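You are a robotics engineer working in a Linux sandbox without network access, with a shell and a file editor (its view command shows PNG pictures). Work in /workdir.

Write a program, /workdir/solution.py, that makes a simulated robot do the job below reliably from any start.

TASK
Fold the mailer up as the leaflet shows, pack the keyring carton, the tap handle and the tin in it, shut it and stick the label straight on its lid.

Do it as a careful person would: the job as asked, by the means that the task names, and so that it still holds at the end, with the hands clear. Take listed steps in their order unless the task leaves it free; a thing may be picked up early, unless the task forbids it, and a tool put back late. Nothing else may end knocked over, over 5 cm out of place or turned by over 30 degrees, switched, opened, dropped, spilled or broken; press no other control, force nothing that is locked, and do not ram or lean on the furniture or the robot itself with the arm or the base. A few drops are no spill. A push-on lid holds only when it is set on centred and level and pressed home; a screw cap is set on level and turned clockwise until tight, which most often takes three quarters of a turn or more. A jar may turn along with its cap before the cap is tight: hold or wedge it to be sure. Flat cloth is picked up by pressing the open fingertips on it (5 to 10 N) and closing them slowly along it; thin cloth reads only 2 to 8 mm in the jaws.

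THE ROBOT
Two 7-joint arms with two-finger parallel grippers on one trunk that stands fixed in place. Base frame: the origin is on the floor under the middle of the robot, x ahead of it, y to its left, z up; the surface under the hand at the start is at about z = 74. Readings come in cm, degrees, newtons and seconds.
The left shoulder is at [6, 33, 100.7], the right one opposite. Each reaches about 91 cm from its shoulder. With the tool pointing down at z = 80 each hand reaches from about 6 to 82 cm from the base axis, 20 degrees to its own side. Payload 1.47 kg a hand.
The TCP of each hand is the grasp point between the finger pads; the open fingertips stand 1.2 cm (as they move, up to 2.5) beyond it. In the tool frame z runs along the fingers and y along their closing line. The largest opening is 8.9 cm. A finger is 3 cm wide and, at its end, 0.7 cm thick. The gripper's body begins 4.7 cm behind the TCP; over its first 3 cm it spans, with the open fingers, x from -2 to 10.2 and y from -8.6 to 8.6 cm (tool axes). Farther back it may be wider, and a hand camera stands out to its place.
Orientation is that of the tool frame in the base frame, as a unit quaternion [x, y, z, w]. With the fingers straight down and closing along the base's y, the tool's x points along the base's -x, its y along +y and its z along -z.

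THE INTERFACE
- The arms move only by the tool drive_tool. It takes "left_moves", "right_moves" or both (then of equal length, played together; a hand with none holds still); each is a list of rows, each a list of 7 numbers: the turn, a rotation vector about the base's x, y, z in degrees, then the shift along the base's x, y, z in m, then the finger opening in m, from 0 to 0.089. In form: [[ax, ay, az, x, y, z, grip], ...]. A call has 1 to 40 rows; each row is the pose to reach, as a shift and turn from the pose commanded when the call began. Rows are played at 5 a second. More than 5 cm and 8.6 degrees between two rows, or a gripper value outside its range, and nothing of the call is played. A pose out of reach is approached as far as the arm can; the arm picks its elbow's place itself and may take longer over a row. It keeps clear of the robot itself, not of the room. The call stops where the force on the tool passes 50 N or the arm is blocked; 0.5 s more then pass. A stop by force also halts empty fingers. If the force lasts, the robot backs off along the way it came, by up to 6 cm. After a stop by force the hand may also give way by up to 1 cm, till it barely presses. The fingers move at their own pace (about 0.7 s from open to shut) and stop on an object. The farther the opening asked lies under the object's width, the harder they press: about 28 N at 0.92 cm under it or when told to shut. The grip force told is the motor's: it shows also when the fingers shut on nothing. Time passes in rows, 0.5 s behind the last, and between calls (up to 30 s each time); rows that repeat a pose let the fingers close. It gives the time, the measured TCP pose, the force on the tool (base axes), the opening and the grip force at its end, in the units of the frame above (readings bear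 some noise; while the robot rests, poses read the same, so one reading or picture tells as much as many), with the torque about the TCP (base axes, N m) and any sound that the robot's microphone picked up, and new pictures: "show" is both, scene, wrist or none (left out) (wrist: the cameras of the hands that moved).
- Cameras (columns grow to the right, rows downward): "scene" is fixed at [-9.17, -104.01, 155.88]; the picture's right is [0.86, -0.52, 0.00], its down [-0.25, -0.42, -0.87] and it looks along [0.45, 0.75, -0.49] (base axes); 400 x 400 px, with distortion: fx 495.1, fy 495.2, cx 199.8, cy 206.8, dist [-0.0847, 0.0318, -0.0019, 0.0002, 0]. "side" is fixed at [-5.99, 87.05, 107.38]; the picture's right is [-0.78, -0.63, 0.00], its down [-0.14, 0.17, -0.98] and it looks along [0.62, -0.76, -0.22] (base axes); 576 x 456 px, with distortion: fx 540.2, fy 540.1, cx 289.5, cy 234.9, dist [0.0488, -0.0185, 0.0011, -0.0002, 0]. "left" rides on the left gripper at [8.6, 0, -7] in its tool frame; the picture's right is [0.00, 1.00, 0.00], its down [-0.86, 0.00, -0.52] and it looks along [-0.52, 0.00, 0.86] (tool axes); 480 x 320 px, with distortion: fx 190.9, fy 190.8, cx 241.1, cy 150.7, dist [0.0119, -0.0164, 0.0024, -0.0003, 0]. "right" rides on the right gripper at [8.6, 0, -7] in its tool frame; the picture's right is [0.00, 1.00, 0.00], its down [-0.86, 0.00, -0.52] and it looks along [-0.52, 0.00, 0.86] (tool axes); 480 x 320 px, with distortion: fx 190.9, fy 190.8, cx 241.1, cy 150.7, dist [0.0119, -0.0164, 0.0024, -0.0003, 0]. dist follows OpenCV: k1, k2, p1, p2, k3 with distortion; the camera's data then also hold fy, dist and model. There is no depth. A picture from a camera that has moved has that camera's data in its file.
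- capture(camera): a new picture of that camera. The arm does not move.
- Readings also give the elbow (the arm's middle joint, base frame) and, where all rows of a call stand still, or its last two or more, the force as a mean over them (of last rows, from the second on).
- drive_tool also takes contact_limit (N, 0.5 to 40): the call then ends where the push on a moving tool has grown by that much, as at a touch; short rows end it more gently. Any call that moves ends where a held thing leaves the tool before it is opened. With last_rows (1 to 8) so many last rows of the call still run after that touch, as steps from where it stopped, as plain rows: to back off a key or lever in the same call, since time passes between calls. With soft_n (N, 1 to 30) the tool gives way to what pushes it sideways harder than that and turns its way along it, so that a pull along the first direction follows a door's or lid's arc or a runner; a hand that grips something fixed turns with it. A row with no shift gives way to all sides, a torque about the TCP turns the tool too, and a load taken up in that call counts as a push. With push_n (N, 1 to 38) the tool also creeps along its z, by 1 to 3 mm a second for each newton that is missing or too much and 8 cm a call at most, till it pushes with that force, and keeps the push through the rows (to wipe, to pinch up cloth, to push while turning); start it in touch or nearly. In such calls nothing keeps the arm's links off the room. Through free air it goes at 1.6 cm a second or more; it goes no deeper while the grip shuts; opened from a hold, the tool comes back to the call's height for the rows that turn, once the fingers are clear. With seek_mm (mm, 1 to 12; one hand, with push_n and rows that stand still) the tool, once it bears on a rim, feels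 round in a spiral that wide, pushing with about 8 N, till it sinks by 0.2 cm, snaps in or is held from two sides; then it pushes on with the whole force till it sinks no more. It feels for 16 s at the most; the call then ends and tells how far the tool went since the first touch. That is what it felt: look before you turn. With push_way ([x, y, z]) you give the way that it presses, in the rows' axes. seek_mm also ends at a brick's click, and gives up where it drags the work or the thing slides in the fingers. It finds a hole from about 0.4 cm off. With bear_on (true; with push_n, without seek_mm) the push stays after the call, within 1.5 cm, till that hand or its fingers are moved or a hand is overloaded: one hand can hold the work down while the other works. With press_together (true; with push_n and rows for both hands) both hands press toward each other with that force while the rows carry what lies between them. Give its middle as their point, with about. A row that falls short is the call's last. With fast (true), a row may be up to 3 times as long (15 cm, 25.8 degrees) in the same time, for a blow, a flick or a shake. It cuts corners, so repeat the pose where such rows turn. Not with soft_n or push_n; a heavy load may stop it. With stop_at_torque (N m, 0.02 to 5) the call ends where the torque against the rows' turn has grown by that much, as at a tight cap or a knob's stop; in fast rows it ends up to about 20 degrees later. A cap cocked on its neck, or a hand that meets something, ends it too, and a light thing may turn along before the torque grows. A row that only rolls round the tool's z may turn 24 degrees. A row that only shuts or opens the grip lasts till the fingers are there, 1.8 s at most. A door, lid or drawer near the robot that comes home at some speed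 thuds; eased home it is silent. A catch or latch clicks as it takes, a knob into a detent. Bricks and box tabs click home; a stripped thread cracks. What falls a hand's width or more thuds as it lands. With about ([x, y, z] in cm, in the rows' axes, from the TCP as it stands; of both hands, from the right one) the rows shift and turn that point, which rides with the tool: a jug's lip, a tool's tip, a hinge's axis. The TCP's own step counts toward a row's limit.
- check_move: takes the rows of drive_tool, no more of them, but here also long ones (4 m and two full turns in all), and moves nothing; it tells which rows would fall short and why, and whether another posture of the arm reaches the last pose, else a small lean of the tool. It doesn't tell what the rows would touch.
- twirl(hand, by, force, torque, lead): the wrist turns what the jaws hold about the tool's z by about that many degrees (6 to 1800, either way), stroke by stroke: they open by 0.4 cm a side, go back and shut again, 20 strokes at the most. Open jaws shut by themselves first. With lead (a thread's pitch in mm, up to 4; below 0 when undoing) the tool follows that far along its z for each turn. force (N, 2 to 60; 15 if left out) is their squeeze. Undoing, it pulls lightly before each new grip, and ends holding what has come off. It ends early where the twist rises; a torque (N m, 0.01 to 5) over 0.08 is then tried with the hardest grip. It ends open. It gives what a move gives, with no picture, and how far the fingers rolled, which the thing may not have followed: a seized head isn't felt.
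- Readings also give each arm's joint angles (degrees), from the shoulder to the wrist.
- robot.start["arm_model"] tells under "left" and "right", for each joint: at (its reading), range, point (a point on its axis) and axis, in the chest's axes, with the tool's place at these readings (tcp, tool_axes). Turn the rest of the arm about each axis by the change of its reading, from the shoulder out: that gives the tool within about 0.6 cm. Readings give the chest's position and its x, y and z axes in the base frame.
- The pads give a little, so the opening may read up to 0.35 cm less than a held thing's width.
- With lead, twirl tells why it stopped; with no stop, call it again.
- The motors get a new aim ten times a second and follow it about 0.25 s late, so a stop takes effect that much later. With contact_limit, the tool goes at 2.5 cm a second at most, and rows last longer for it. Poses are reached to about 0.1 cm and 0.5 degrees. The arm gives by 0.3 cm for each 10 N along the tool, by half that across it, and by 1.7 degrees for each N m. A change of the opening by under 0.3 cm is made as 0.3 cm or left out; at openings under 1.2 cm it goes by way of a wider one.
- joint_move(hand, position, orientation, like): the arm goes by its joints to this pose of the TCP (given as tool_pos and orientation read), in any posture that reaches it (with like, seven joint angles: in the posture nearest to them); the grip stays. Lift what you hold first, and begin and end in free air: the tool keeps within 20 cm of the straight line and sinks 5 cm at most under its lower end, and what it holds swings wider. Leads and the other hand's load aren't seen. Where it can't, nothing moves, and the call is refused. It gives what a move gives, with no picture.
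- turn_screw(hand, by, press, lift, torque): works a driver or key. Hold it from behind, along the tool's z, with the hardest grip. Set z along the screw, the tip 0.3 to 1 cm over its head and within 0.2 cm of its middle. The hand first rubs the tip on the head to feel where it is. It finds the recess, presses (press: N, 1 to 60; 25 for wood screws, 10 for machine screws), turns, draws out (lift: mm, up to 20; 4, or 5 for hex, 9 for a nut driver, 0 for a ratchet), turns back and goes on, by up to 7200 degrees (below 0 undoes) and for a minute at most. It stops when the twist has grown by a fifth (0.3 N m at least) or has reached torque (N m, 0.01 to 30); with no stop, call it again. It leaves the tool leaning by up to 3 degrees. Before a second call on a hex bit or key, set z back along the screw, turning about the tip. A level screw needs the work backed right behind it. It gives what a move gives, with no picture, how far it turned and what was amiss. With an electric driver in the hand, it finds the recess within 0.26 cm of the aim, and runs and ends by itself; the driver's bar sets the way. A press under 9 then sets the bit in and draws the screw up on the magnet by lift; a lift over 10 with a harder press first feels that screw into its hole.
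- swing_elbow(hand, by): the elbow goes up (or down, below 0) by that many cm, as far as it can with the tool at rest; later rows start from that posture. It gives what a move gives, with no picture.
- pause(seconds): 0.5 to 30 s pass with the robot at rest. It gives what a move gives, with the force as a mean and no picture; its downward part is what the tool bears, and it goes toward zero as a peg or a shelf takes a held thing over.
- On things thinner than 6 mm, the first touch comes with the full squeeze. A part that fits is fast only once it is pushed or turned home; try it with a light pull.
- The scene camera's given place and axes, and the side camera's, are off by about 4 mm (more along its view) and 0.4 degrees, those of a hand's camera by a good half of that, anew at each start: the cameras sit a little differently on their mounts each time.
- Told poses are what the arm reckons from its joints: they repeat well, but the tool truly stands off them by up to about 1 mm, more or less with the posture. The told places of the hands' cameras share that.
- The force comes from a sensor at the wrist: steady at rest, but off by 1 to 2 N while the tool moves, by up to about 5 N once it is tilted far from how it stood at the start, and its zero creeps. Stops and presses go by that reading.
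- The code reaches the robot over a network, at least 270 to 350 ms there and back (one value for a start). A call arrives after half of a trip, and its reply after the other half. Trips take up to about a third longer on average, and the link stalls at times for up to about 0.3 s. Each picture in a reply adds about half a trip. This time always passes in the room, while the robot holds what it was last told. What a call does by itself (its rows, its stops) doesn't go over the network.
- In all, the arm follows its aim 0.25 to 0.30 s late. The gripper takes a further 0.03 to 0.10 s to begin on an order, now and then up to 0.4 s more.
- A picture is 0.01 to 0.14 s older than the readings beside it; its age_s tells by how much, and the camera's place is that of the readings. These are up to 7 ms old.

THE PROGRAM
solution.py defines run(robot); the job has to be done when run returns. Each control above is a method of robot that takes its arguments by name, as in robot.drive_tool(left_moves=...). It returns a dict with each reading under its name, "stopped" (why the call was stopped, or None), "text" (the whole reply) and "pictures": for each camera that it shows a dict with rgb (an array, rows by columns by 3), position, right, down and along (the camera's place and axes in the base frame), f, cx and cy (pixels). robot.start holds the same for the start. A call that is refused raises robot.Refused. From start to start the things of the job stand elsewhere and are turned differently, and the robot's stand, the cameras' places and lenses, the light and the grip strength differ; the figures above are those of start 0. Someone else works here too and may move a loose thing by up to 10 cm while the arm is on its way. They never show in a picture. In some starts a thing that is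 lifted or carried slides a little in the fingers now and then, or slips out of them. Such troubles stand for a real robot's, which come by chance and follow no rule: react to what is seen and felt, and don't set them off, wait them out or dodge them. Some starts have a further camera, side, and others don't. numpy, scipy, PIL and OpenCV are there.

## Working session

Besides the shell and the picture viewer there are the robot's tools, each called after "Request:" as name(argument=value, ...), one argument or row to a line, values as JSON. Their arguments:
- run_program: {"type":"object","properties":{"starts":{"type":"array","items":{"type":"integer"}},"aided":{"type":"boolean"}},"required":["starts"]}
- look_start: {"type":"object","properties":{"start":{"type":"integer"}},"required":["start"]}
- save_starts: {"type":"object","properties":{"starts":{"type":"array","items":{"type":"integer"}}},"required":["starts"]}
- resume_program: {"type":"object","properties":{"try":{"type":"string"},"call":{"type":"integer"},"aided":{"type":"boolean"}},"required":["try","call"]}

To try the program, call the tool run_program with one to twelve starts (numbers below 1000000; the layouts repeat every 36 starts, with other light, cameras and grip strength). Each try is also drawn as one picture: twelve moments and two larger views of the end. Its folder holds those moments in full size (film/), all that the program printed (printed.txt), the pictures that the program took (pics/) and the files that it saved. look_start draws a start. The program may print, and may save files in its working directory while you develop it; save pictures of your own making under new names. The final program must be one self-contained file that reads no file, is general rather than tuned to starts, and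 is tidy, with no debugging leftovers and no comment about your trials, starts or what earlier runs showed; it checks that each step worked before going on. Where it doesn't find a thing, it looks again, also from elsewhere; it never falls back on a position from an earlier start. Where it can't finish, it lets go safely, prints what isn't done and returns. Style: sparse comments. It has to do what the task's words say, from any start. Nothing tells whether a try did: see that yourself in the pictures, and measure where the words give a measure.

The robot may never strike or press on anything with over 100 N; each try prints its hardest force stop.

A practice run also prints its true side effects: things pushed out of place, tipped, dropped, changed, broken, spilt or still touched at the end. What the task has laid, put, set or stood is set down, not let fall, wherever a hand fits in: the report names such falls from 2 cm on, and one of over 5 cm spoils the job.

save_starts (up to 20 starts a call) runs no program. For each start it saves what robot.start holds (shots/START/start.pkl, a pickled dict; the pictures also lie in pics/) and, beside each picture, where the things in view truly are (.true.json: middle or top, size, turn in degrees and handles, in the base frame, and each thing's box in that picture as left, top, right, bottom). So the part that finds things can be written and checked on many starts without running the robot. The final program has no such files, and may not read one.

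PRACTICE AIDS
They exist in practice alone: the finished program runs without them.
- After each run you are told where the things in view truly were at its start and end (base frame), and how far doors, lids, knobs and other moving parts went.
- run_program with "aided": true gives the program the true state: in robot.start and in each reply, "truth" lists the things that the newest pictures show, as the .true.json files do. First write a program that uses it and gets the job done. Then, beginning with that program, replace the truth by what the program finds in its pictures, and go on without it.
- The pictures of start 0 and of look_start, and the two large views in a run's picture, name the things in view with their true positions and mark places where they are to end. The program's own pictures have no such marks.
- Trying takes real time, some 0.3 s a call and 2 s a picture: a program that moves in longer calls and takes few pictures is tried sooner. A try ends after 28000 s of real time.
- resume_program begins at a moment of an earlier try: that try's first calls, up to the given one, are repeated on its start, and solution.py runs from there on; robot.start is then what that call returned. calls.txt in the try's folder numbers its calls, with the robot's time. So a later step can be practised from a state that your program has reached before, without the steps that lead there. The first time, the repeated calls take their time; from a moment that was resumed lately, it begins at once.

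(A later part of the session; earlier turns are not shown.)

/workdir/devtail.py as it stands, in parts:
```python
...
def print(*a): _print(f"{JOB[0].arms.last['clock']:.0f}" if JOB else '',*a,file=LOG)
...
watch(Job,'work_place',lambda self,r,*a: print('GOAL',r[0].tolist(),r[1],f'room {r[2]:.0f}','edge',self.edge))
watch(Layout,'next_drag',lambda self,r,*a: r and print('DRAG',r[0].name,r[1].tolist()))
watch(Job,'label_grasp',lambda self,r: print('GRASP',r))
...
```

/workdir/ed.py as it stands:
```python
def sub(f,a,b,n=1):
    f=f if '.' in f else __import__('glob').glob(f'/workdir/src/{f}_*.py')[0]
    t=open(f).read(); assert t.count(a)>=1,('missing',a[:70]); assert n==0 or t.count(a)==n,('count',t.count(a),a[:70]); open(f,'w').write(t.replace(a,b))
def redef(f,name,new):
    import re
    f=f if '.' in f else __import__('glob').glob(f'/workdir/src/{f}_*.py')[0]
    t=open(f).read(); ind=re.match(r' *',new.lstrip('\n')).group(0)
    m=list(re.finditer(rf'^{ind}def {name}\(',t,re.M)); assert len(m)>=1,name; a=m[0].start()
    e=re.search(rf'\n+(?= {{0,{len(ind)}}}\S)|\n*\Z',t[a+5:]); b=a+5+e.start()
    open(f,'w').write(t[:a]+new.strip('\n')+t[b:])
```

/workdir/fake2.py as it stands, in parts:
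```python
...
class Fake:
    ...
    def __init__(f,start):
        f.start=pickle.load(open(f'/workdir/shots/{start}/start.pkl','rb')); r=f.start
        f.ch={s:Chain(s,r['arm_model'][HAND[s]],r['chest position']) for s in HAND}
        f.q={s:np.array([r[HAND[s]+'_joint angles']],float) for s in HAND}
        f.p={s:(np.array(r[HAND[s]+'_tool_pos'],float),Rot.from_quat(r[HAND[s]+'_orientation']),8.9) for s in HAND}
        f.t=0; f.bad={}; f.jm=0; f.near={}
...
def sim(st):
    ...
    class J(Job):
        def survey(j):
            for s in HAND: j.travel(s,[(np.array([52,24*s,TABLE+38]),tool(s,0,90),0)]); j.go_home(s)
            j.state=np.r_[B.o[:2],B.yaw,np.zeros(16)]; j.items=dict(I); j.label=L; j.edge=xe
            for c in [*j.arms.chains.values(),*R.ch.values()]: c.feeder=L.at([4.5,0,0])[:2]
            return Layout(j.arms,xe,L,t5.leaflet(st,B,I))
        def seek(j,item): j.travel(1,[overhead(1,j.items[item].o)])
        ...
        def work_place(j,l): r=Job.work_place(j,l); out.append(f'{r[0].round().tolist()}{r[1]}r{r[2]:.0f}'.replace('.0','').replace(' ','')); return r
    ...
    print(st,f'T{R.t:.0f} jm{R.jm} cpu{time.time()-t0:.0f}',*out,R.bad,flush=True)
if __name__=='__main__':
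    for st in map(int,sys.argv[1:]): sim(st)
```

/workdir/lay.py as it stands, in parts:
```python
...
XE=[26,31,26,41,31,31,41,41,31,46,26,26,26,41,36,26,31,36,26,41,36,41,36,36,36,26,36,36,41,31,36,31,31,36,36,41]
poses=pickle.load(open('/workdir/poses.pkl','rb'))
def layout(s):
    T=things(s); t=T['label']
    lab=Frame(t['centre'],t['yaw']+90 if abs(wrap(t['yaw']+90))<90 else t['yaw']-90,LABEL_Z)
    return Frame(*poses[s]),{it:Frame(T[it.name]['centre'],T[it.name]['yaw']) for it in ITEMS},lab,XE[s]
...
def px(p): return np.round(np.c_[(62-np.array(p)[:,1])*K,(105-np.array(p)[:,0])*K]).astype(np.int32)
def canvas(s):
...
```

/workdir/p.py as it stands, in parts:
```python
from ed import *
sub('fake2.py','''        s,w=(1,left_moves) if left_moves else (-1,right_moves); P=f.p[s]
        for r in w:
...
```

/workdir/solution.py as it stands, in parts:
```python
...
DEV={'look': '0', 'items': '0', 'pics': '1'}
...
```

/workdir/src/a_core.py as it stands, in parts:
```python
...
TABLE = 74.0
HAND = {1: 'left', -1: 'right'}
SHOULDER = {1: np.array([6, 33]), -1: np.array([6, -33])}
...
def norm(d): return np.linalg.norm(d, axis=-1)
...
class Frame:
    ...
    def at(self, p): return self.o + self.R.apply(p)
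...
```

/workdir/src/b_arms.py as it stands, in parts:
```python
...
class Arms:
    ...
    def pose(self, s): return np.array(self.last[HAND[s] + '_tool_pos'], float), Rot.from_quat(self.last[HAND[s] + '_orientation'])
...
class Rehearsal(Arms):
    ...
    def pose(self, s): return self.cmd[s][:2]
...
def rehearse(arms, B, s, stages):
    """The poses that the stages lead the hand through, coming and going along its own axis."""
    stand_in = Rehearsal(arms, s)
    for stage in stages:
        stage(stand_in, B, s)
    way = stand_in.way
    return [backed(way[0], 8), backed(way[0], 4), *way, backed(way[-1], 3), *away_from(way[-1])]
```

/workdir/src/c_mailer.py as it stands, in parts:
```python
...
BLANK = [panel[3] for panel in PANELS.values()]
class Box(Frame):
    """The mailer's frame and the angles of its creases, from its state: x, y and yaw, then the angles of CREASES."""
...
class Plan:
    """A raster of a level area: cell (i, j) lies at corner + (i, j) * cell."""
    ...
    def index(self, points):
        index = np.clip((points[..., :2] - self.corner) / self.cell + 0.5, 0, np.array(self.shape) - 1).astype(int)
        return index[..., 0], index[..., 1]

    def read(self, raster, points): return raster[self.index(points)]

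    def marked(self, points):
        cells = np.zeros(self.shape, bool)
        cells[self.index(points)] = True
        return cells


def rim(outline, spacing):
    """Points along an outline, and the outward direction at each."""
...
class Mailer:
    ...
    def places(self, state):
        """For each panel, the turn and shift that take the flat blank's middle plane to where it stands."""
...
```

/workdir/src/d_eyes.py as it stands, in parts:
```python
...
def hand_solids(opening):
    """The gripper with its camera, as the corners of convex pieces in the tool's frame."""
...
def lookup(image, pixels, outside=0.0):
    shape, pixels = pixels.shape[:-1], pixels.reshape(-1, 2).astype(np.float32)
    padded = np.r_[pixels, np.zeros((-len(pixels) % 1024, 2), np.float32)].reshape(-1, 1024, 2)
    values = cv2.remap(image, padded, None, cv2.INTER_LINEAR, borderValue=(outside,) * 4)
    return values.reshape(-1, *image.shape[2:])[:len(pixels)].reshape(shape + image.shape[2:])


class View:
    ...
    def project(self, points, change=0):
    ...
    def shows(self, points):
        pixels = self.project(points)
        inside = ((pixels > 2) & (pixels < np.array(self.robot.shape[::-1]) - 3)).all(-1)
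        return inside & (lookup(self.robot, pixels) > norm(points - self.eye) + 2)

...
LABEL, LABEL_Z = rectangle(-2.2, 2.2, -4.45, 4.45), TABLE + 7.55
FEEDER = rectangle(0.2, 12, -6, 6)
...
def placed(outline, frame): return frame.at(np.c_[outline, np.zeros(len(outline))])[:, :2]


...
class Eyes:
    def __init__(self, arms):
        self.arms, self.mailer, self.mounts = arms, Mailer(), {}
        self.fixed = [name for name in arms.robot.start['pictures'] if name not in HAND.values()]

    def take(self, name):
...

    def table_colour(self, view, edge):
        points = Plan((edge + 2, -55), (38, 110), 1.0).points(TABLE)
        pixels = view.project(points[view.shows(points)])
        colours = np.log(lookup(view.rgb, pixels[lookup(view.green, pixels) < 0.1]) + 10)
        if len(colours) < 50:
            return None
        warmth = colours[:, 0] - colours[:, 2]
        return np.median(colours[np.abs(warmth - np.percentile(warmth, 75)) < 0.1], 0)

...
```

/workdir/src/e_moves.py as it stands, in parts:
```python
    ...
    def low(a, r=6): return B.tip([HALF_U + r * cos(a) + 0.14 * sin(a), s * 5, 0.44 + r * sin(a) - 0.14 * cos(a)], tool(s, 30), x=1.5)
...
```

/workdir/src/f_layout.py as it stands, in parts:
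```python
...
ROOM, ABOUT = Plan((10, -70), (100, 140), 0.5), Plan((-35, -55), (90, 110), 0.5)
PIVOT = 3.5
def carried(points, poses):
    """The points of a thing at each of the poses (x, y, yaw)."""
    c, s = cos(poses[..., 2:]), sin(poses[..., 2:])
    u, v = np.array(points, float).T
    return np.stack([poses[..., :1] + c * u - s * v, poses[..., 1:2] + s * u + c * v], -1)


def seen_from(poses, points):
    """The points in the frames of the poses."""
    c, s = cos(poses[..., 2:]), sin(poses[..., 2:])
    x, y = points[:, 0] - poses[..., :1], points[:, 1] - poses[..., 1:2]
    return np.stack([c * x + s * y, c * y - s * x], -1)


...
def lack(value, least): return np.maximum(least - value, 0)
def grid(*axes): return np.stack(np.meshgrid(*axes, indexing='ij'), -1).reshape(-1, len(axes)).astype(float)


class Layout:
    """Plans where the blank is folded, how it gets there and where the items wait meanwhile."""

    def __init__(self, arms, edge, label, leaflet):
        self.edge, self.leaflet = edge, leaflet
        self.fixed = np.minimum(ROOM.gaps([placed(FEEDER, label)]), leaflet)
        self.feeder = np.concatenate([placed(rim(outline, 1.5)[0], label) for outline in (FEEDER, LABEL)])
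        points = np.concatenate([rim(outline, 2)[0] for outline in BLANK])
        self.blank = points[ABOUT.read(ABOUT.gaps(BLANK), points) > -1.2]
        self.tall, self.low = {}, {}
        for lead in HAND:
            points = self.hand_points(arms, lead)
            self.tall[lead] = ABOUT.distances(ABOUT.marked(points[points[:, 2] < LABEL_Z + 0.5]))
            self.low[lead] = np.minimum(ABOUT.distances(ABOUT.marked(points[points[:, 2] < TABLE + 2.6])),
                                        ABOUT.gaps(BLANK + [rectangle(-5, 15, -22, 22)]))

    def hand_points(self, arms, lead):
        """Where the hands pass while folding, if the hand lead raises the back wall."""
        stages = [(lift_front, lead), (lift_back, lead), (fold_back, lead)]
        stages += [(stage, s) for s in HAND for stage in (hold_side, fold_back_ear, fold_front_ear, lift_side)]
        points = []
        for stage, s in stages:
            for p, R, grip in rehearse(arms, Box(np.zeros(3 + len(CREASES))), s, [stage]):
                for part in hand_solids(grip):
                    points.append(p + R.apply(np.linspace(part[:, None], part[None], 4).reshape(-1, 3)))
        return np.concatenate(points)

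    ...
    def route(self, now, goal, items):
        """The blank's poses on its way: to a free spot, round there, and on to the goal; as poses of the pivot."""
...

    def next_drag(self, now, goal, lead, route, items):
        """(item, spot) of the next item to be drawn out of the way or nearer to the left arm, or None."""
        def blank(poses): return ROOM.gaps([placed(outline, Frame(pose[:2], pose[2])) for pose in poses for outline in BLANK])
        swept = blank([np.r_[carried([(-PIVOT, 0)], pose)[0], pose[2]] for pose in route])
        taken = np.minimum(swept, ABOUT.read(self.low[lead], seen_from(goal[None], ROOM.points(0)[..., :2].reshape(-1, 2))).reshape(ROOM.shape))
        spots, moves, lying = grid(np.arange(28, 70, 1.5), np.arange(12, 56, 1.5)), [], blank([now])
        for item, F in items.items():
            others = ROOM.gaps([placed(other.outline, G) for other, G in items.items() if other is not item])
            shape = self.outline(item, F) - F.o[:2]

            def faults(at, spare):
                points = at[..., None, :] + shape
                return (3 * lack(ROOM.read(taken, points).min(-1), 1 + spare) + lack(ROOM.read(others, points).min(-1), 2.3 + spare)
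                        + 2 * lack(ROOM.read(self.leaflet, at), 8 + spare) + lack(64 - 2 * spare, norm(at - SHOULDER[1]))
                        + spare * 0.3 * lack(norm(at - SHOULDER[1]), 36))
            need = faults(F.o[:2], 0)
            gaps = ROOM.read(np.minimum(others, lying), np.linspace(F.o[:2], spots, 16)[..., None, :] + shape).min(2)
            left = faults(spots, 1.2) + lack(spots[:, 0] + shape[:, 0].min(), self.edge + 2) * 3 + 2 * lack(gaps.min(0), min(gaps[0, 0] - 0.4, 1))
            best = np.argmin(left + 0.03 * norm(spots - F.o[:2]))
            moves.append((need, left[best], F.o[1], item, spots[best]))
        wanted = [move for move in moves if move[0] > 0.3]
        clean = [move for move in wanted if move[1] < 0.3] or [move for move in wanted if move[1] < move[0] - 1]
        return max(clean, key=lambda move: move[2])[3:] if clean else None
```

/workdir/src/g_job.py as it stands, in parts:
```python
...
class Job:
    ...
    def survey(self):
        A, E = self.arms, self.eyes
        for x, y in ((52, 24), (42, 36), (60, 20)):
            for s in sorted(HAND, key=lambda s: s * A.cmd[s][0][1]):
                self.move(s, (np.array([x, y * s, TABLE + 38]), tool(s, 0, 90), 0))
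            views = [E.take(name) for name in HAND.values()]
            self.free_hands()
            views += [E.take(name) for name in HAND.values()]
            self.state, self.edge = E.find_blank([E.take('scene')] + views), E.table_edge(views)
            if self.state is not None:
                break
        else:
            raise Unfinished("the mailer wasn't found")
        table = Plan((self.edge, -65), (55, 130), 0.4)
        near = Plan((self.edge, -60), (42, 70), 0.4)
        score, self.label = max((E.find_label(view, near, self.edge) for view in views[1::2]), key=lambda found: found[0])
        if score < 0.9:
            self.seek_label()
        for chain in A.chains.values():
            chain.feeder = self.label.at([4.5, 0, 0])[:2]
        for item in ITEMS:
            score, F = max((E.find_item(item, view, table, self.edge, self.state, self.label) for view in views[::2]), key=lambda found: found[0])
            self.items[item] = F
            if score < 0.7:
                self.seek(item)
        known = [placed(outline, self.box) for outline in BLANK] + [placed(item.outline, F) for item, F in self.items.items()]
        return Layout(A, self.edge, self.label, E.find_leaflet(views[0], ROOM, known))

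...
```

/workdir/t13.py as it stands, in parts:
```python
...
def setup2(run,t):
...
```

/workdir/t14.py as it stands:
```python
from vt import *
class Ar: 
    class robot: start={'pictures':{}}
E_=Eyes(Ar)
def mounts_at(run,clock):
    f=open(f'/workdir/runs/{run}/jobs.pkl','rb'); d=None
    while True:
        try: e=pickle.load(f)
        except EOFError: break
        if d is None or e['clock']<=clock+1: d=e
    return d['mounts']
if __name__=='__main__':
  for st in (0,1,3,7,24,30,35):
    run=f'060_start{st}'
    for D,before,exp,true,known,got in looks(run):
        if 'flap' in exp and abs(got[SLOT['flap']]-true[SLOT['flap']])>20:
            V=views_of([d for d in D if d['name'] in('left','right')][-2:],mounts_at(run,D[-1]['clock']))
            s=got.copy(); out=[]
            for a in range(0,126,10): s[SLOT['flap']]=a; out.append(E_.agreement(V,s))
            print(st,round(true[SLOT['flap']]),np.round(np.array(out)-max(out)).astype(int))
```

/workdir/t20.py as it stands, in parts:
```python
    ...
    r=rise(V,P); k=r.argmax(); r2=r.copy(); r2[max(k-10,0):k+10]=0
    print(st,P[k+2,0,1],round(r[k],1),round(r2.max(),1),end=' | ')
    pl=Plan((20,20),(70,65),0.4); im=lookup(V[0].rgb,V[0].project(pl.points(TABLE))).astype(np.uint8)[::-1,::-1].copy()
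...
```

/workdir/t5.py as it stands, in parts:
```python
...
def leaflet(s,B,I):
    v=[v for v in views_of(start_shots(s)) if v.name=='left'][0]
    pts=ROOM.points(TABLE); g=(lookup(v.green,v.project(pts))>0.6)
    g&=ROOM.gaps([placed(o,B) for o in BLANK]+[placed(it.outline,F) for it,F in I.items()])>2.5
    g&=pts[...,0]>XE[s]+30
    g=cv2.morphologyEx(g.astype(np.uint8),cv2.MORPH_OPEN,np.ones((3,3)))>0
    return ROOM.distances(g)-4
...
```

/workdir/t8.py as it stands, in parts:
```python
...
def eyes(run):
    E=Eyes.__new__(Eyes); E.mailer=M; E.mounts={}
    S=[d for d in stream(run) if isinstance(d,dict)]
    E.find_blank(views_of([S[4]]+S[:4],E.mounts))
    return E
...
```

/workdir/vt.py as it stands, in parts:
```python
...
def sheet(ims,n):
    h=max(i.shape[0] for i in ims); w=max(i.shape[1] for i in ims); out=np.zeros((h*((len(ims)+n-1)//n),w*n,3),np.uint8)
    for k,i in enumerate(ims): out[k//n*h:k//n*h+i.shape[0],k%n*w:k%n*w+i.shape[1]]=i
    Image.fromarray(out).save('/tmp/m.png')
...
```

View /tmp/m.png

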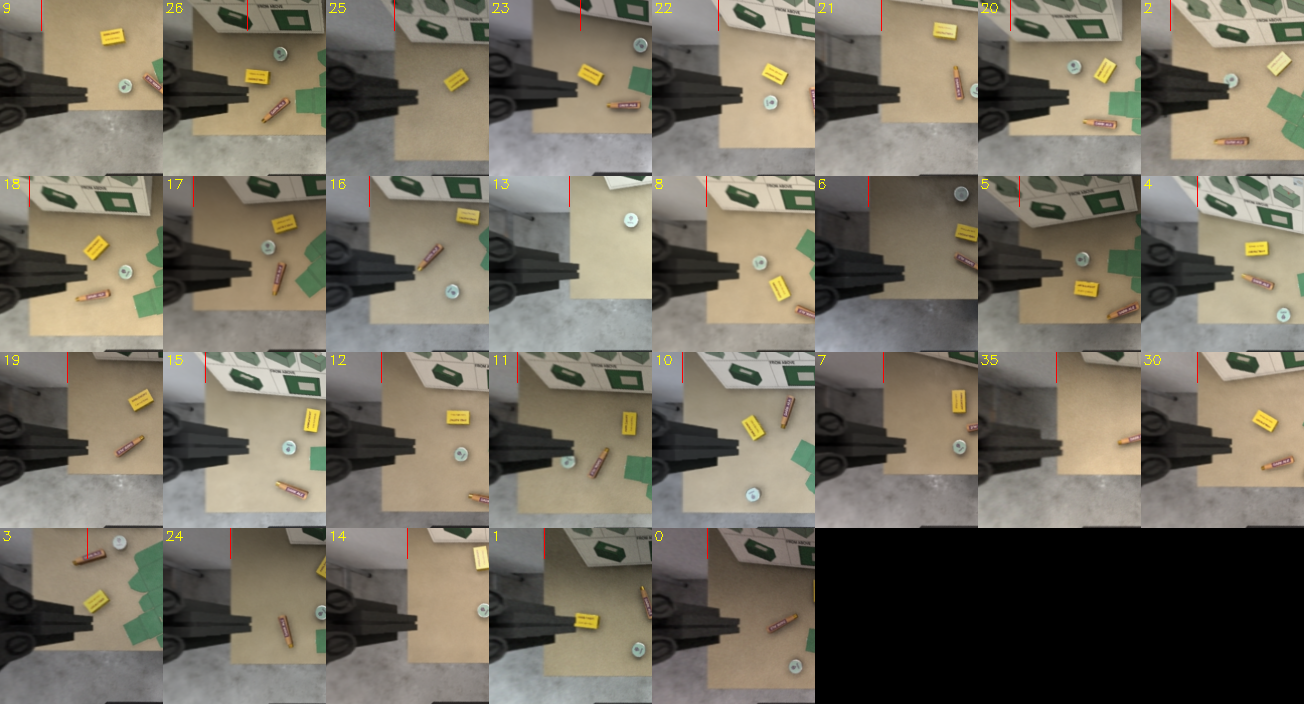

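```bash
cd /workdir; python3 - <<'E'
from ed import *
sub('d',"""    def table_colour(self, view, edge):""",'''    def table_end(self, view, edge):
        """The y up to which the table is seen to go on to the left."""
        plan = Plan((edge - 10, 25), (40, 55), 0.5)
        points = plan.points(TABLE)
        r, _, b = np.moveaxis(lookup(view.rgb, view.project(points)), -1, 0)
        warm, shown, (x, y, _) = (r - b) / (r + b + 30), view.shows(points), np.moveaxis(points, -1, 0)
        floor, table = np.median(warm[shown & (x < edge - 2)]), np.percentile(warm[shown & (x > edge + 1) & (y < 45)], 65)
        votes = np.where(warm > (floor + table) / 2, 2, -1) * (shown & (x > edge + 1) & (lookup(view.green, view.project(points)) < 0.1))
        return y[0, np.cumsum(votes.sum(0)).argmax()]

    def table_colour(self, view, edge):''')
sub('d',"""        self.fixed = [name for name in arms.robot.start['pictures'] if name not in HAND.values()]\n""","")
sub('t20.py',"print(st,P[k+2,0,1],round(r[k],1),round(r2.max(),1),end=' | ')","print(st,P[k+2,0,1],E_.table_end(V[0],xe),end=' | ')")
E
grep -n "\.fixed" devtail.py src/*.py; python3 t20.py
```

```text
devtail.py:42:        for name in self.eyes.fixed[:int(DEV['pics'])]: self.eyes.take(name)
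devtail.py:61:    job=Job(robot); fr=lambda x: x and Frame(x[0],x[1],x[0][2]); job.eyes.fixed=['scene']
src/f_layout.py:32:        self.fixed = np.minimum(ROOM.gaps([placed(FEEDER, label)]), leaflet)
src/f_layout.py:58:        gaps = [rests, ROOM.read(self.fixed, carried(self.blank, poses)).min(1), poses[:, 0] - 38.5, 55.5 - poses[:, 0],
src/f_layout.py:92:        faults = lack(ROOM.read(self.fixed, points).min(2), 2) ** 2 + lack(routes[..., 0], self.edge + 6)
9 68.25 68.0 | 26 51.25 73.0 | 25 57.75 57.5 | 23 48.5 67.5 | 22 58.25 58.0 | 21 58.5 58.5 | 20 72.0 72.5 | 2 73.25 73.0 | 18 73.25 73.0 | 17 72.75 73.5 | 16 67.75 67.5 | 13 52.75 52.5 | 8 63.25 63.0 | 6 63.5 64.0 | 5 68.5 68.5 | 4 62.25 62.0 | 19 58.0 58.0 | 15 68.0 68.0 | 12 62.75 62.5 | 11 73.5 73.5 | 10 73.0 72.5 | 7 57.75 57.5 | 35 53.5 53.5 | 30 62.5 62.5 | 3 50.0 72.5 | 24 58.0 58.0 | 14 52.5 52.5 | 1 63.0 63.0 | 0 62.75 62.5 | 
```

```bash
cd /workdir; python3 - <<'E'
from ed import *
redef('f','next_drag','''
    def next_drag(self, now, goal, lead, route, items):
        """(item, spot) of the next item to be drawn out of the way or nearer to the left arm, or None."""
        def blank(poses): return ROOM.gaps([placed(outline, Frame(pose[:2], pose[2])) for pose in poses for outline in BLANK])
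        swept, lying = blank([np.r_[carried([(-PIVOT, 0)], pose)[0], pose[2]] for pose in route]), blank([now])
        taken = np.minimum(swept, ABOUT.read(self.low[lead], seen_from(goal[None], ROOM.points(0)[..., :2].reshape(-1, 2))).reshape(ROOM.shape))
        spots = grid(np.arange(self.edge + 4, 70, 1.5), np.arange(12, min(self.end - 4, 60), 1.5))
        shapes = {item: placed(rim(item.outline, 1)[0], F) - F.o[:2] for item, F in items.items()}

        def faults(item, at, others, spare):
            points, reach = at[..., None, :] + shapes[item], norm(at - SHOULDER[1])
            on_table = np.minimum(points[..., 0] - self.edge, self.end - points[..., 1]).min(-1)
            return (3 * lack(ROOM.read(taken, points).min(-1), 1 + spare) + lack(ROOM.read(others, points).min(-1), 2.3 + spare)
                    + 2 * lack(ROOM.read(self.leaflet, at), 8 + spare) + lack(64 - 2 * spare, reach)
                    + spare * (0.3 * lack(reach, 36) + 4 * lack(on_table, 2.5)))

        def plan(places, movable):
            """(cost, first drag) of the best drags, one at most for each of the movable items."""
            others = {item: ROOM.gaps([placed(other.outline, F) for other, F in places.items() if other is not item]) for item in movable}
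            stays = [[faults(item, places[item].o[:2], others[item], spare) for spare in (0, 1.2)] for item in movable]
            best = sum(cost for need, cost in stays if need > 0.3), None
            for item in movable if best[0] else ():
                F = places[item]
                costs = 0.5 + 0.03 * norm(spots - F.o[:2]) + faults(item, spots, others[item], 1.2)
                near = np.flatnonzero(costs < best[0])
                gaps = ROOM.read(np.minimum(others[item], lying), np.linspace(F.o[:2], spots[near], 16)[..., None, :] + shapes[item]).min(2)
                costs[near] += 8 * lack(gaps.min(0), np.minimum(gaps[0] - 0.4, 1))
                for _ in range(5 if len(movable) > 1 else 1):
                    k = costs.argmin()
                    if costs[k] < best[0]:
                        rest = plan(places | {item: Frame(spots[k], F.yaw)}, [other for other in movable if other is not item])[0]
                        best = min(best, (costs[k] + rest, (item, spots[k])), key=lambda choice: choice[0])
                    costs[norm(spots - spots[k]) < 6] = np.inf
            return best
        return plan(items, list(items))[1]
''')
sub('f',"""    def __init__(self, arms, edge, label, leaflet):
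        self.edge, self.leaflet = edge, leaflet""","""    def __init__(self, arms, edge, end, label, leaflet):
        self.edge, self.end, self.leaflet = edge, end, leaflet""")
sub('g',"Layout(A, self.edge, self.label,","Layout(A, self.edge, E.table_end(views[0], self.edge), self.label,")
sub('fake2.py',"Layout(j.arms,xe,L,","Layout(j.arms,xe,END[st],L,")
sub('lay.py',"poses=pickle","END=[62.5,63,73,72.5,62.5,68,63.5,57.5,63,68,73,73,62.5,52.5,52.5,68,67.5,73,73,58,72.5,58,58,67.5,58,57.5,73,73,58,57.5,62.5,57.5,68,58,68,53]\nposes=pickle")
sub('devtail.py',"for name in self.eyes.fixed[:int(DEV['pics'])]:","for name in ['scene'][:int(DEV['pics'])]:")
sub('devtail.py',"; job.eyes.fixed=['scene']","")
E
cat devtail.py; cat > t15.py <<'E'
from fake2 import *
import lay as LY
def go(st):
    B,I,L,xe=layout(st); R=Fake(st); j=Job(R); Y=Layout(j.arms,xe,END[st],L,t5.leaflet(st,B,I))
    j.state=np.r_[B.o[:2],B.yaw,np.zeros(16)]; j.items=I=dict(I); j.label=L
    for c in j.arms.chains.values(): c.feeder=L.at([4.5,0,0])[:2]
    goal,lead,room=j.work_place(Y); now=j.state[:3]; r=Y.route(now,goal,I); im=canvas(st); t=[]
    cv2.line(im,*map(tuple,px([(20,END[st]),(100,END[st])]).tolist()),(255,0,0),1)
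    for o in BLANK: cv2.polylines(im,[px(placed(o,Frame(goal[:2],goal[2])))],True,(0,255,0),1)
    for k in range(7):
        t0=time.time(); d=Y.next_drag(now,goal,lead,r,I); t.append(time.time()-t0)
        if not d: break
        F=I[d[0]]; I[d[0]]=G=Frame(d[1],F.yaw); cv2.polylines(im,[px(placed(d[0].outline,G))],True,(255,255,255),1)
        cv2.line(im,*map(tuple,px([F.o[:2],G.o[:2]]).tolist()),(0,0,255),1); cv2.putText(im,str(k+1),tuple(px([G.o[:2]])[0]+[-3,3]),0,0.35,(0,0,0),1)
    print(st,goal.round(1),lead,f'room{room:.0f} faults{Y.faults(goal[None],lead,1.5)[0]:.1f} drags{k} t{max(t):.1f}',flush=True)
    return im
if __name__=='__main__':
    from multiprocessing import Pool
    S=list(map(int,sys.argv[1:])) or range(36)
    with Pool(2) as p: sheet(p.map(go,S),6)
E
cat > /tmp/a.py <<'E'
from t13 import *
R,j=setup2('068_start26',397); B,I,L,xe=layout(26)
Y=Layout(j.arms,xe,73,L,t5.leaflet(26,B,I))
P=np.array([[45,16.5,-5],[44.7,17.3,-3.1],[46.3,18.1,-1]])
print(ABOUT.read(Y.tall[1],seen_from(P,Y.feeder)).min(1),Y.faults(P,1,0.8))
for st in (j.state,np.r_[j.state[:3],np.zeros(16)]):
  pts=np.concatenate([p+Rr.apply(np.linspace(part[:,None],part[None],6).reshape(-1,3)) for p,Rr,g in rehearse(j.arms,Box(st),-1,[fold_back_ear]) for part in hand_solids(g)])
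  G=ROOM.gaps([placed(FEEDER,L),placed(LABEL,L)])
  for z in (-1,-0.5,0,0.5,1,2,3): print(z,ROOM.read(G,pts[pts[:,2]<LABEL_Z+z]).min().round(1),end='; ')
  print()
E
python3 /tmp/a.py
```

```text
import pickle, sys, traceback, time
_print=print
LOG=open('log.txt','a',buffering=1); SHOTS=[]; T={}; JOB=[]
def print(*a): _print(f"{JOB[0].arms.last['clock']:.0f}" if JOB else '',*a,file=LOG)
def shout(*a): print(*a); _print(*a)
NAMES={'front':'front wall','back':'back wall','lid':'lid','flap':'tuck flap'}
for _s in HAND:
    for _k,_n in (('outer','outer wall'),('top','wall top'),('inner','inner wall'),('front ear','front ear'),('back ear','back ear'),('wing','lid wing')): NAMES[_k,_s]=f'{HAND[_s]} {_n}'
def short(c): return ''.join(w[0] for w in NAMES[c].split()).upper()
def truth_of(r):
    t=r.get('truth') or []
    if isinstance(t,dict): t=t.get('things',t)
    return {x['name']:x for x in t}
def _take(self,name):
    A=self.arms; r=A.robot.capture(camera=name); pic=r['pictures'][name]; T.update(truth_of(r))
    d=dict(name=name,pic=pic,truth=truth_of(r),q={s:A.joints(s) for s in HAND},pose={s:(A.pose(s)[0],A.pose(s)[1].as_quat(),A.opening(s)) for s in HAND},
           tag=' '.join(f.name for f in traceback.extract_stack()[-3:-1]),clock=A.last['clock'],state=None if JOB[0].state is None else JOB[0].state.copy())
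    SHOTS.append(d)
    with open('shots.pkl','ab') as f: pickle.dump(d,f)
    return View(name,pic,self.mounts.setdefault(name,np.zeros(6)),robot_solids(A))
Eyes.take=_take
def true_state(state):
    st=state.copy(); known=[]
    for k,c in enumerate(CREASES):
        if 'mailer '+NAMES[c] in T: st[3+k]=T['mailer '+NAMES[c]]['now']; known.append(c)
    l,r,m=T.get('mailer left outer wall'),T.get('mailer right outer wall'),T.get('mailer')
    if l and r:
        a,b=np.array(l['pivot'][:2]),np.array(r['pivot'][:2]); st[:2]=(a+b)/2; st[2]+=wrap(bearing(a-b)-90-st[2])
    elif m: st[:2]=m['centre'][:2]; st[2]+=wrap(m['yaw']+90-st[2],180)
    if l or r or m: known.append('pose')
    return st,known
def note(*a):
    with open('shots.pkl','ab') as f: pickle.dump(a,f)
def _look(self,expected=None):
    expected=expected or {}; before=self.state.copy(); T.clear(); t0=time.process_time(); flush(); QUAL.clear()
    try: LOOK(self,expected)
    except Unfinished:
        if not T: raise
        print('LOST')
    t0=time.process_time()-t0
    if DEV.get('pics'):
        for name in ['scene'][:int(DEV['pics'])]: self.eyes.take(name)
    st,known=true_state(self.state); note('look',before,expected,st,known,self.state.copy()); save(self)
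    out=[f'{short(c)}={self.state[3+k]:.0f}'+('?' if c not in known and T else f'({st[3+k]:.0f})' if abs(st[3+k]-self.state[3+k])>3 else '') for k,c in enumerate(CREASES) if c in expected or abs(st[3+k]-before[3+k])>7 or abs(st[3+k]-self.state[3+k])>7]
    e=self.state[:3]-st[:3]
    print('LOOK @%.1f,%.1f,%.0f'%tuple(self.state[:3]),'q'+'/'.join(f'{q:.2f}' for q in QUAL),*(['err %.1f,%.1f,%.1f'%tuple(e)] if norm(e*[1,1,.2])>.25 else []),*(['tilt',T['mailer']['tilt']] if T.get('mailer',{}).get('tilt') else []),*out,*([f'cpu{t0:.0f}'] if t0>6 else []))
    if DEV.get('look','1')=='1':
        bad=np.abs(st-self.state)>np.r_[.6,.6,3,np.full(len(CREASES),12)]
        if bad.any(): print('  OVERRIDE',np.flatnonzero(bad).tolist()); self.state=np.where(bad,st,self.state)
QUAL=[]
def save(job):
    fr=lambda F: F and (F.o,F.yaw)
    with open('jobs.pkl','ab') as f: pickle.dump(dict(clock=job.arms.last['clock'],state=job.state,mounts=job.eyes.mounts,edge=job.edge,label=fr(job.label),locked=job.locked,
        items={i.name:fr(F) for i,F in job.items.items()},holds={s:h and (h[0].__name__,np.r_[h[1].o[:2],h[1].yaw]) for s,h in job.holds.items()},grips={s:job.arms.cmd[s][2] for s in HAND}),f)
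def revive(robot,run):
    f=open(f'/workdir/runs/{run}/jobs.pkl','rb'); d=None
    while True:
        try: e=pickle.load(f)
        except EOFError: break
        if d is None or e['clock']<=robot.start['clock']+1: d=e
    job=Job(robot); fr=lambda x: x and Frame(x[0],x[1],x[0][2])
    job.state,job.eyes.mounts,job.edge,job.label,job.locked,job.folding=d['state'],d['mounts'],d['edge'],fr(d['label']),d['locked'],True
    job.items={i:fr(d['items'][i.name]) for i in ITEMS if i.name in d['items']}
    job.holds={s:h and (globals()[h[0]],Box(np.r_[h[1],np.zeros(16)])) for s,h in d['holds'].items()}
    for c in job.arms.chains.values(): c.feeder=job.label.at([4.5,0,0])[:2]
    for s in HAND: job.arms.cmd[s]=(*job.arms.cmd[s][:2],d['grips'][s])
    return job
def ticket(tag):
    import os
    for k in range(999):
        try: os.makedirs(f'/tmp/tickets/{tag}_{k}'); return k
        except FileExistsError: pass
LOOK=Job.look; Job.look=_look
def watch(cls,name,after):
    f=getattr(cls,name)
    def g(self,*a,**k):
        r=f(self,*a,**k); o=after(self,r,*a,**k); return r if o is None else o
    setattr(cls,name,g)
watch(Eyes,'quality',lambda self,r,*a: QUAL.append(r))
def off(F,name,period,add=0):
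    t=T.get(name)
    return f"off {F.o[0]-t['centre'][0]:.1f},{F.o[1]-t['centre'][1]:.1f},{wrap(F.yaw-t['yaw']-add,period or 1):.0f}" if t and F else ''
def _item(self,r,item,*a,**k):
    print(' ',sys._getframe(1).f_locals['f'].__name__,item.name,*(f'{x:.2f}' if not isinstance(x,Frame) else '@%.1f,%.1f,%.0f %s'%(*x.o[:2],x.yaw,off(x,item.name,item.period)) for x in r))
    t=T.get(item.name)
    if t and DEV.get('items','1')=='1':
        F=[x for x in r if isinstance(x,Frame)][0]; G=Frame(t['centre'],t['yaw'],F.o[2])
        if norm(F.o-G.o)<1 and (r[0] is F or r[0]>0.45): return
        print('  OVERRIDE item')
        return (G,1) if r[0] is F else (1,G)
watch(Eyes,'find_item',_item); watch(Eyes,'fit_item',_item)
def _label(self,r,*a,**k): print('  label',*(f'{x:.2f}' if not isinstance(x,Frame) else '@%.1f,%.1f,%.0f %s'%(*x.o[:2],x.yaw,off(x,'label',180,90)) for x in r if x is not None))
watch(Eyes,'find_label',_label); watch(Eyes,'fit_label',_label)
FB=Job.find_blank
def _fb(self): T.clear(); FB(self)
Job.find_blank=_fb
def _blank(self,r,*a):
    print('BLANK',None if r is None else np.round(r[:3],1).tolist(),*([] if r is None or not T else ['err',np.round(r[:3]-true_state(r)[0][:3],1).tolist()]))
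watch(Eyes,'find_blank',_blank)
watch(Job,'work_place',lambda self,r,*a: print('GOAL',r[0].tolist(),r[1],f'room {r[2]:.0f}','edge',self.edge))
watch(Layout,'next_drag',lambda self,r,*a: r and print('DRAG',r[0].name,r[1].tolist()))
watch(Job,'label_grasp',lambda self,r: print('GRASP',r))
GO=Arms.go; TOG=Arms.together; TRACE=[]
def _tog(self,rows,**k): return traced(self,list(rows)[0],lambda: TOG(self,rows,**k),len(rows)>1)
def _go(self,s,way,*a,**k): return traced(self,s,lambda: GO(self,s,way,*a,**k))
Arms.together=_tog
def traced(self,s,call,both=False):
    f=sys._getframe(2); who=f.f_code.co_name; heard=self.heard
    if who in ('pry','press'): who=f.f_back.f_code.co_name
    try: return call()
    finally:
        if who in STAGES:
            F=(JOB[0].box.R.inv().apply(self.force(s)) if JOB[0].state is not None else self.force(s))
            if not TRACE or TRACE[0]!=(who,s): flush(); TRACE.append((who,s))
            TRACE.append(','.join(f'{v:.0f}' for v in F).replace('-0','0')+('*' if self.heard!=heard else '')+(f'g{self.opening(s):.1f}' if abs(self.opening(s)-self.cmd[s][2])>0.25 else ''))
            if both: TRACE[-1]+='/'+','.join(f'{v:.0f}' for v in JOB[0].box.R.inv().apply(self.force(-s)))
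            if DEV.get('snap') and who in DEV['snap'].split(','):
                for name in [HAND[s],HAND[-s]]:
                    keep=dict(T); T.clear(); JOB[0].eyes.take(name); st,known=true_state(JOB[0].state); T.clear(); T.update(keep)
                    TRACE.append('['+' '.join(f'{short(c)}{st[3+k]:.0f}' for k,c in enumerate(CREASES) if c in known and abs(st[3+k]-JOB[0].state[3+k])>4)+']')
        else: flush()
def flush():
    if TRACE: print(' ',TRACE[0][0],'LR'[TRACE[0][1]<0],*TRACE[1:]); TRACE.clear()
Arms.go=_go
STAGES={n for n,f in list(globals().items()) if callable(f) and getattr(f,'__code__',None) and f.__code__.co_varnames[:1]==('A',)}
class Spy:
    def __init__(self,robot): self.r=robot; self.start=robot.start; self.Refused=robot.Refused
    def __getattr__(self,n): return getattr(self.r,n)
    def joint_move(self,**k):
        try: r=self.r.joint_move(**k); d=np.abs(np.array(r[k['hand']+'_joint angles'])-k['like']).max(); print('  joint_move',k['hand'],r['stopped'] or (f'off{d:.0f}' if d>6 else '')); return r
        except self.Refused as e: print('  joint_move refused',str(e)[:100]); raise
    def swing_elbow(self,**k):
        r=self.r.swing_elbow(**k); print('  swing',k['hand'],f"{k['by']:.0f}",r['stopped'] or ''); return r
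    def drive_tool(self,**k):
        r=self.r.drive_tool(**k)
        if r['stopped'] and 'as much as was asked' not in r['stopped']: flush(); print('  STOP',r['stopped'].replace('the force on the tool passed its limit','').split('(the readings')[0].split('; the comm')[0][:150],*[np.round(r[h+'_ft_force']).tolist() for h in HAND.values()],*[np.round(r[h+'_joint angles']).astype(int).tolist() for h in HAND.values() if 'left the tool' not in r['stopped'] and h in r['stopped'][:40]])
        for l in r['text'].split('\n'):
            if 'out of reach' in l: flush(); print('  SHORT',l[:150],{h:r[h+'_joint angles'] for h in HAND.values() if h+'_moves' in k})
        return r
INIT=Job.__init__
def _init(self,robot): INIT(self,robot); JOB.append(self)
Job.__init__=_init
RUN=run
def run(robot):
    if 'arm_model' not in robot.start: robot.start['arm_model']=pickle.load(open('/workdir/shots/0/start.pkl','rb'))['arm_model']
    try:
        if 'resume' in DEV: globals()['robot']=Spy(robot); exec(open('/workdir/'+DEV['resume']).read(),globals())
        else: RUN(Spy(robot))
    except Exception: print(traceback.format_exc())
    flush(); LOG.close(); _print(open('log.txt').read().strip().split('\n')[-1][:200])
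[-0.5  0.5 -0.5] [1.3 0.3 1.3]
-1 -1.0; -0.5 -1.6; 0 -2.0; 0.5 -3.1; 1 -3.1; 2 -5.1; 3 -6.0; 
-1 -1.0; -0.5 -1.5; 0 -2.0; 0.5 -2.9; 1 -2.9; 2 -4.9; 3 -5.9; 
```

```bash
cd /workdir; python3 - <<'E'
from ed import *
redef('c','marked','''
    def marked(self, points):
        """The cells that a cloud of points covers."""
        cells = np.zeros(self.shape, np.uint8)
        cells[self.index(points)] = 1
        return cv2.morphologyEx(cells, cv2.MORPH_CLOSE, np.ones((9, 9))) > 0
''')
sub('f',"np.linspace(part[:, None], part[None], 4)","np.linspace(part[:, None], part[None], 6)")
sub('f',"points[:, 2] < LABEL_Z + 0.5","points[:, 2] < LABEL_Z")
sub('t15.py',"drags{k}","tall{ABOUT.read(Y.tall[lead],seen_from(goal[None],Y.feeder)).min():.1f} drags{k}")
E
time python3 t15.py
```

```text
0 [ 42.    7.5 -10. ] 1 room9 faults0.0 tall3.8 drags2 t1.1
5 [41.  6. -5.] 1 room6 faults0.0 tall2.0 drags1 t0.6
6 [49.  10.5  5. ] 1 room10 faults0.0 tall11.9 drags3 t0.9
7 [49.  10.5  5. ] 1 room10 faults0.0 tall11.0 drags3 t0.4
1 [42.   1.5 -5. ] -1 room9 faults0.0 tall4.4 drags2 t1.3
8 [ 42.    4.5 -10. ] -1 room9 faults0.0 tall3.7 drags2 t0.7
2 [ 42.  15. -15.] 1 room6 faults0.0 tall3.9 drags1 t0.4
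3 [48. 12.  0.] 1 room10 faults0.0 tall6.0 drags3 t0.3
9 [50. 12.  5.] 1 room10 faults3.5 tall3.7 drags3 t0.4
4 [ 42.    4.5 -10. ] -1 room9 faults0.0 tall4.3 drags1 t0.3
10 [ 43.   16.5 -15. ] 1 room8 faults0.0 tall4.0 drags2 t0.7
15 [ 43.   13.5 -10. ] 1 room4 faults0.0 tall3.6 drags3 t1.5
11 [44.  13.5 -5. ] 1 room6 faults0.0 tall3.5 drags2 t0.8
16 [47.  16.5 -5. ] 1 room10 faults0.0 tall3.2 drags3 t0.8
12 [ 45.   6. -15.] -1 room2 faults0.0 tall3.8 drags1 t0.1
17 [45.  22.5 -5. ] 1 room8 faults0.0 tall3.5 drags3 t0.3
13 [49. -9. -5.] -1 room10 faults0.0 tall3.9 drags3 t1.0
14 [45.  -4.5  0. ] -1 room10 faults0.0 tall3.8 drags2 t0.7
20 [44.   7.5 -5. ] 1 room8 faults0.0 tall3.0 drags1 t0.5
21 [48. 12.  0.] 1 room10 faults0.0 tall3.6 drags3 t0.5
18 [ 42.  12. -15.] 1 room8 faults0.0 tall2.0 drags2 t0.9
22 [45.   1.5  0. ] 1 room10 faults0.0 tall3.9 drags2 t0.6
19 [49.  10.5  5. ] 1 room10 faults0.0 tall10.6 drags3 t0.4
23 [44.  3. -5.] 1 room10 faults0.0 tall3.0 drags2 t0.8
24 [45.   1.5  0. ] 1 room10 faults0.0 tall3.5 drags2 t0.6
30 [45.   1.5  0. ] 1 room10 faults0.0 tall4.7 drags2 t0.5
25 [43.  3. -5.] 1 room8 faults0.0 tall3.2 drags2 t1.1
26 [45. 21. -5.] 1 room7 faults0.1 tall1.4 drags3 t0.3
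31 [42.   1.5  0. ] 1 room8 faults0.0 tall5.4 drags2 t1.4
27 [47.  13.5  0. ] 1 room10 faults0.0 tall2.5 drags2 t0.6
32 [47.  10.5  0. ] 1 room10 faults0.0 tall3.3 drags1 t0.3
28 [49.  10.5  5. ] 1 room9 faults0.0 tall9.8 drags3 t0.4
33 [45.  9.  0.] 1 room7 faults0.0 tall3.2 drags2 t0.4
29 [42.  -1.5  0. ] -1 room9 faults0.0 tall3.8 drags2 t1.2
34 [44.  3. -5.] 1 room10 faults0.0 tall2.5 drags1 t0.2
35 [49.  10.5  5. ] 1 room10 faults0.0 tall20.9 drags3 t0.3
real	1m42.739s
user	3m18.254s
sys	0m2.345s
```

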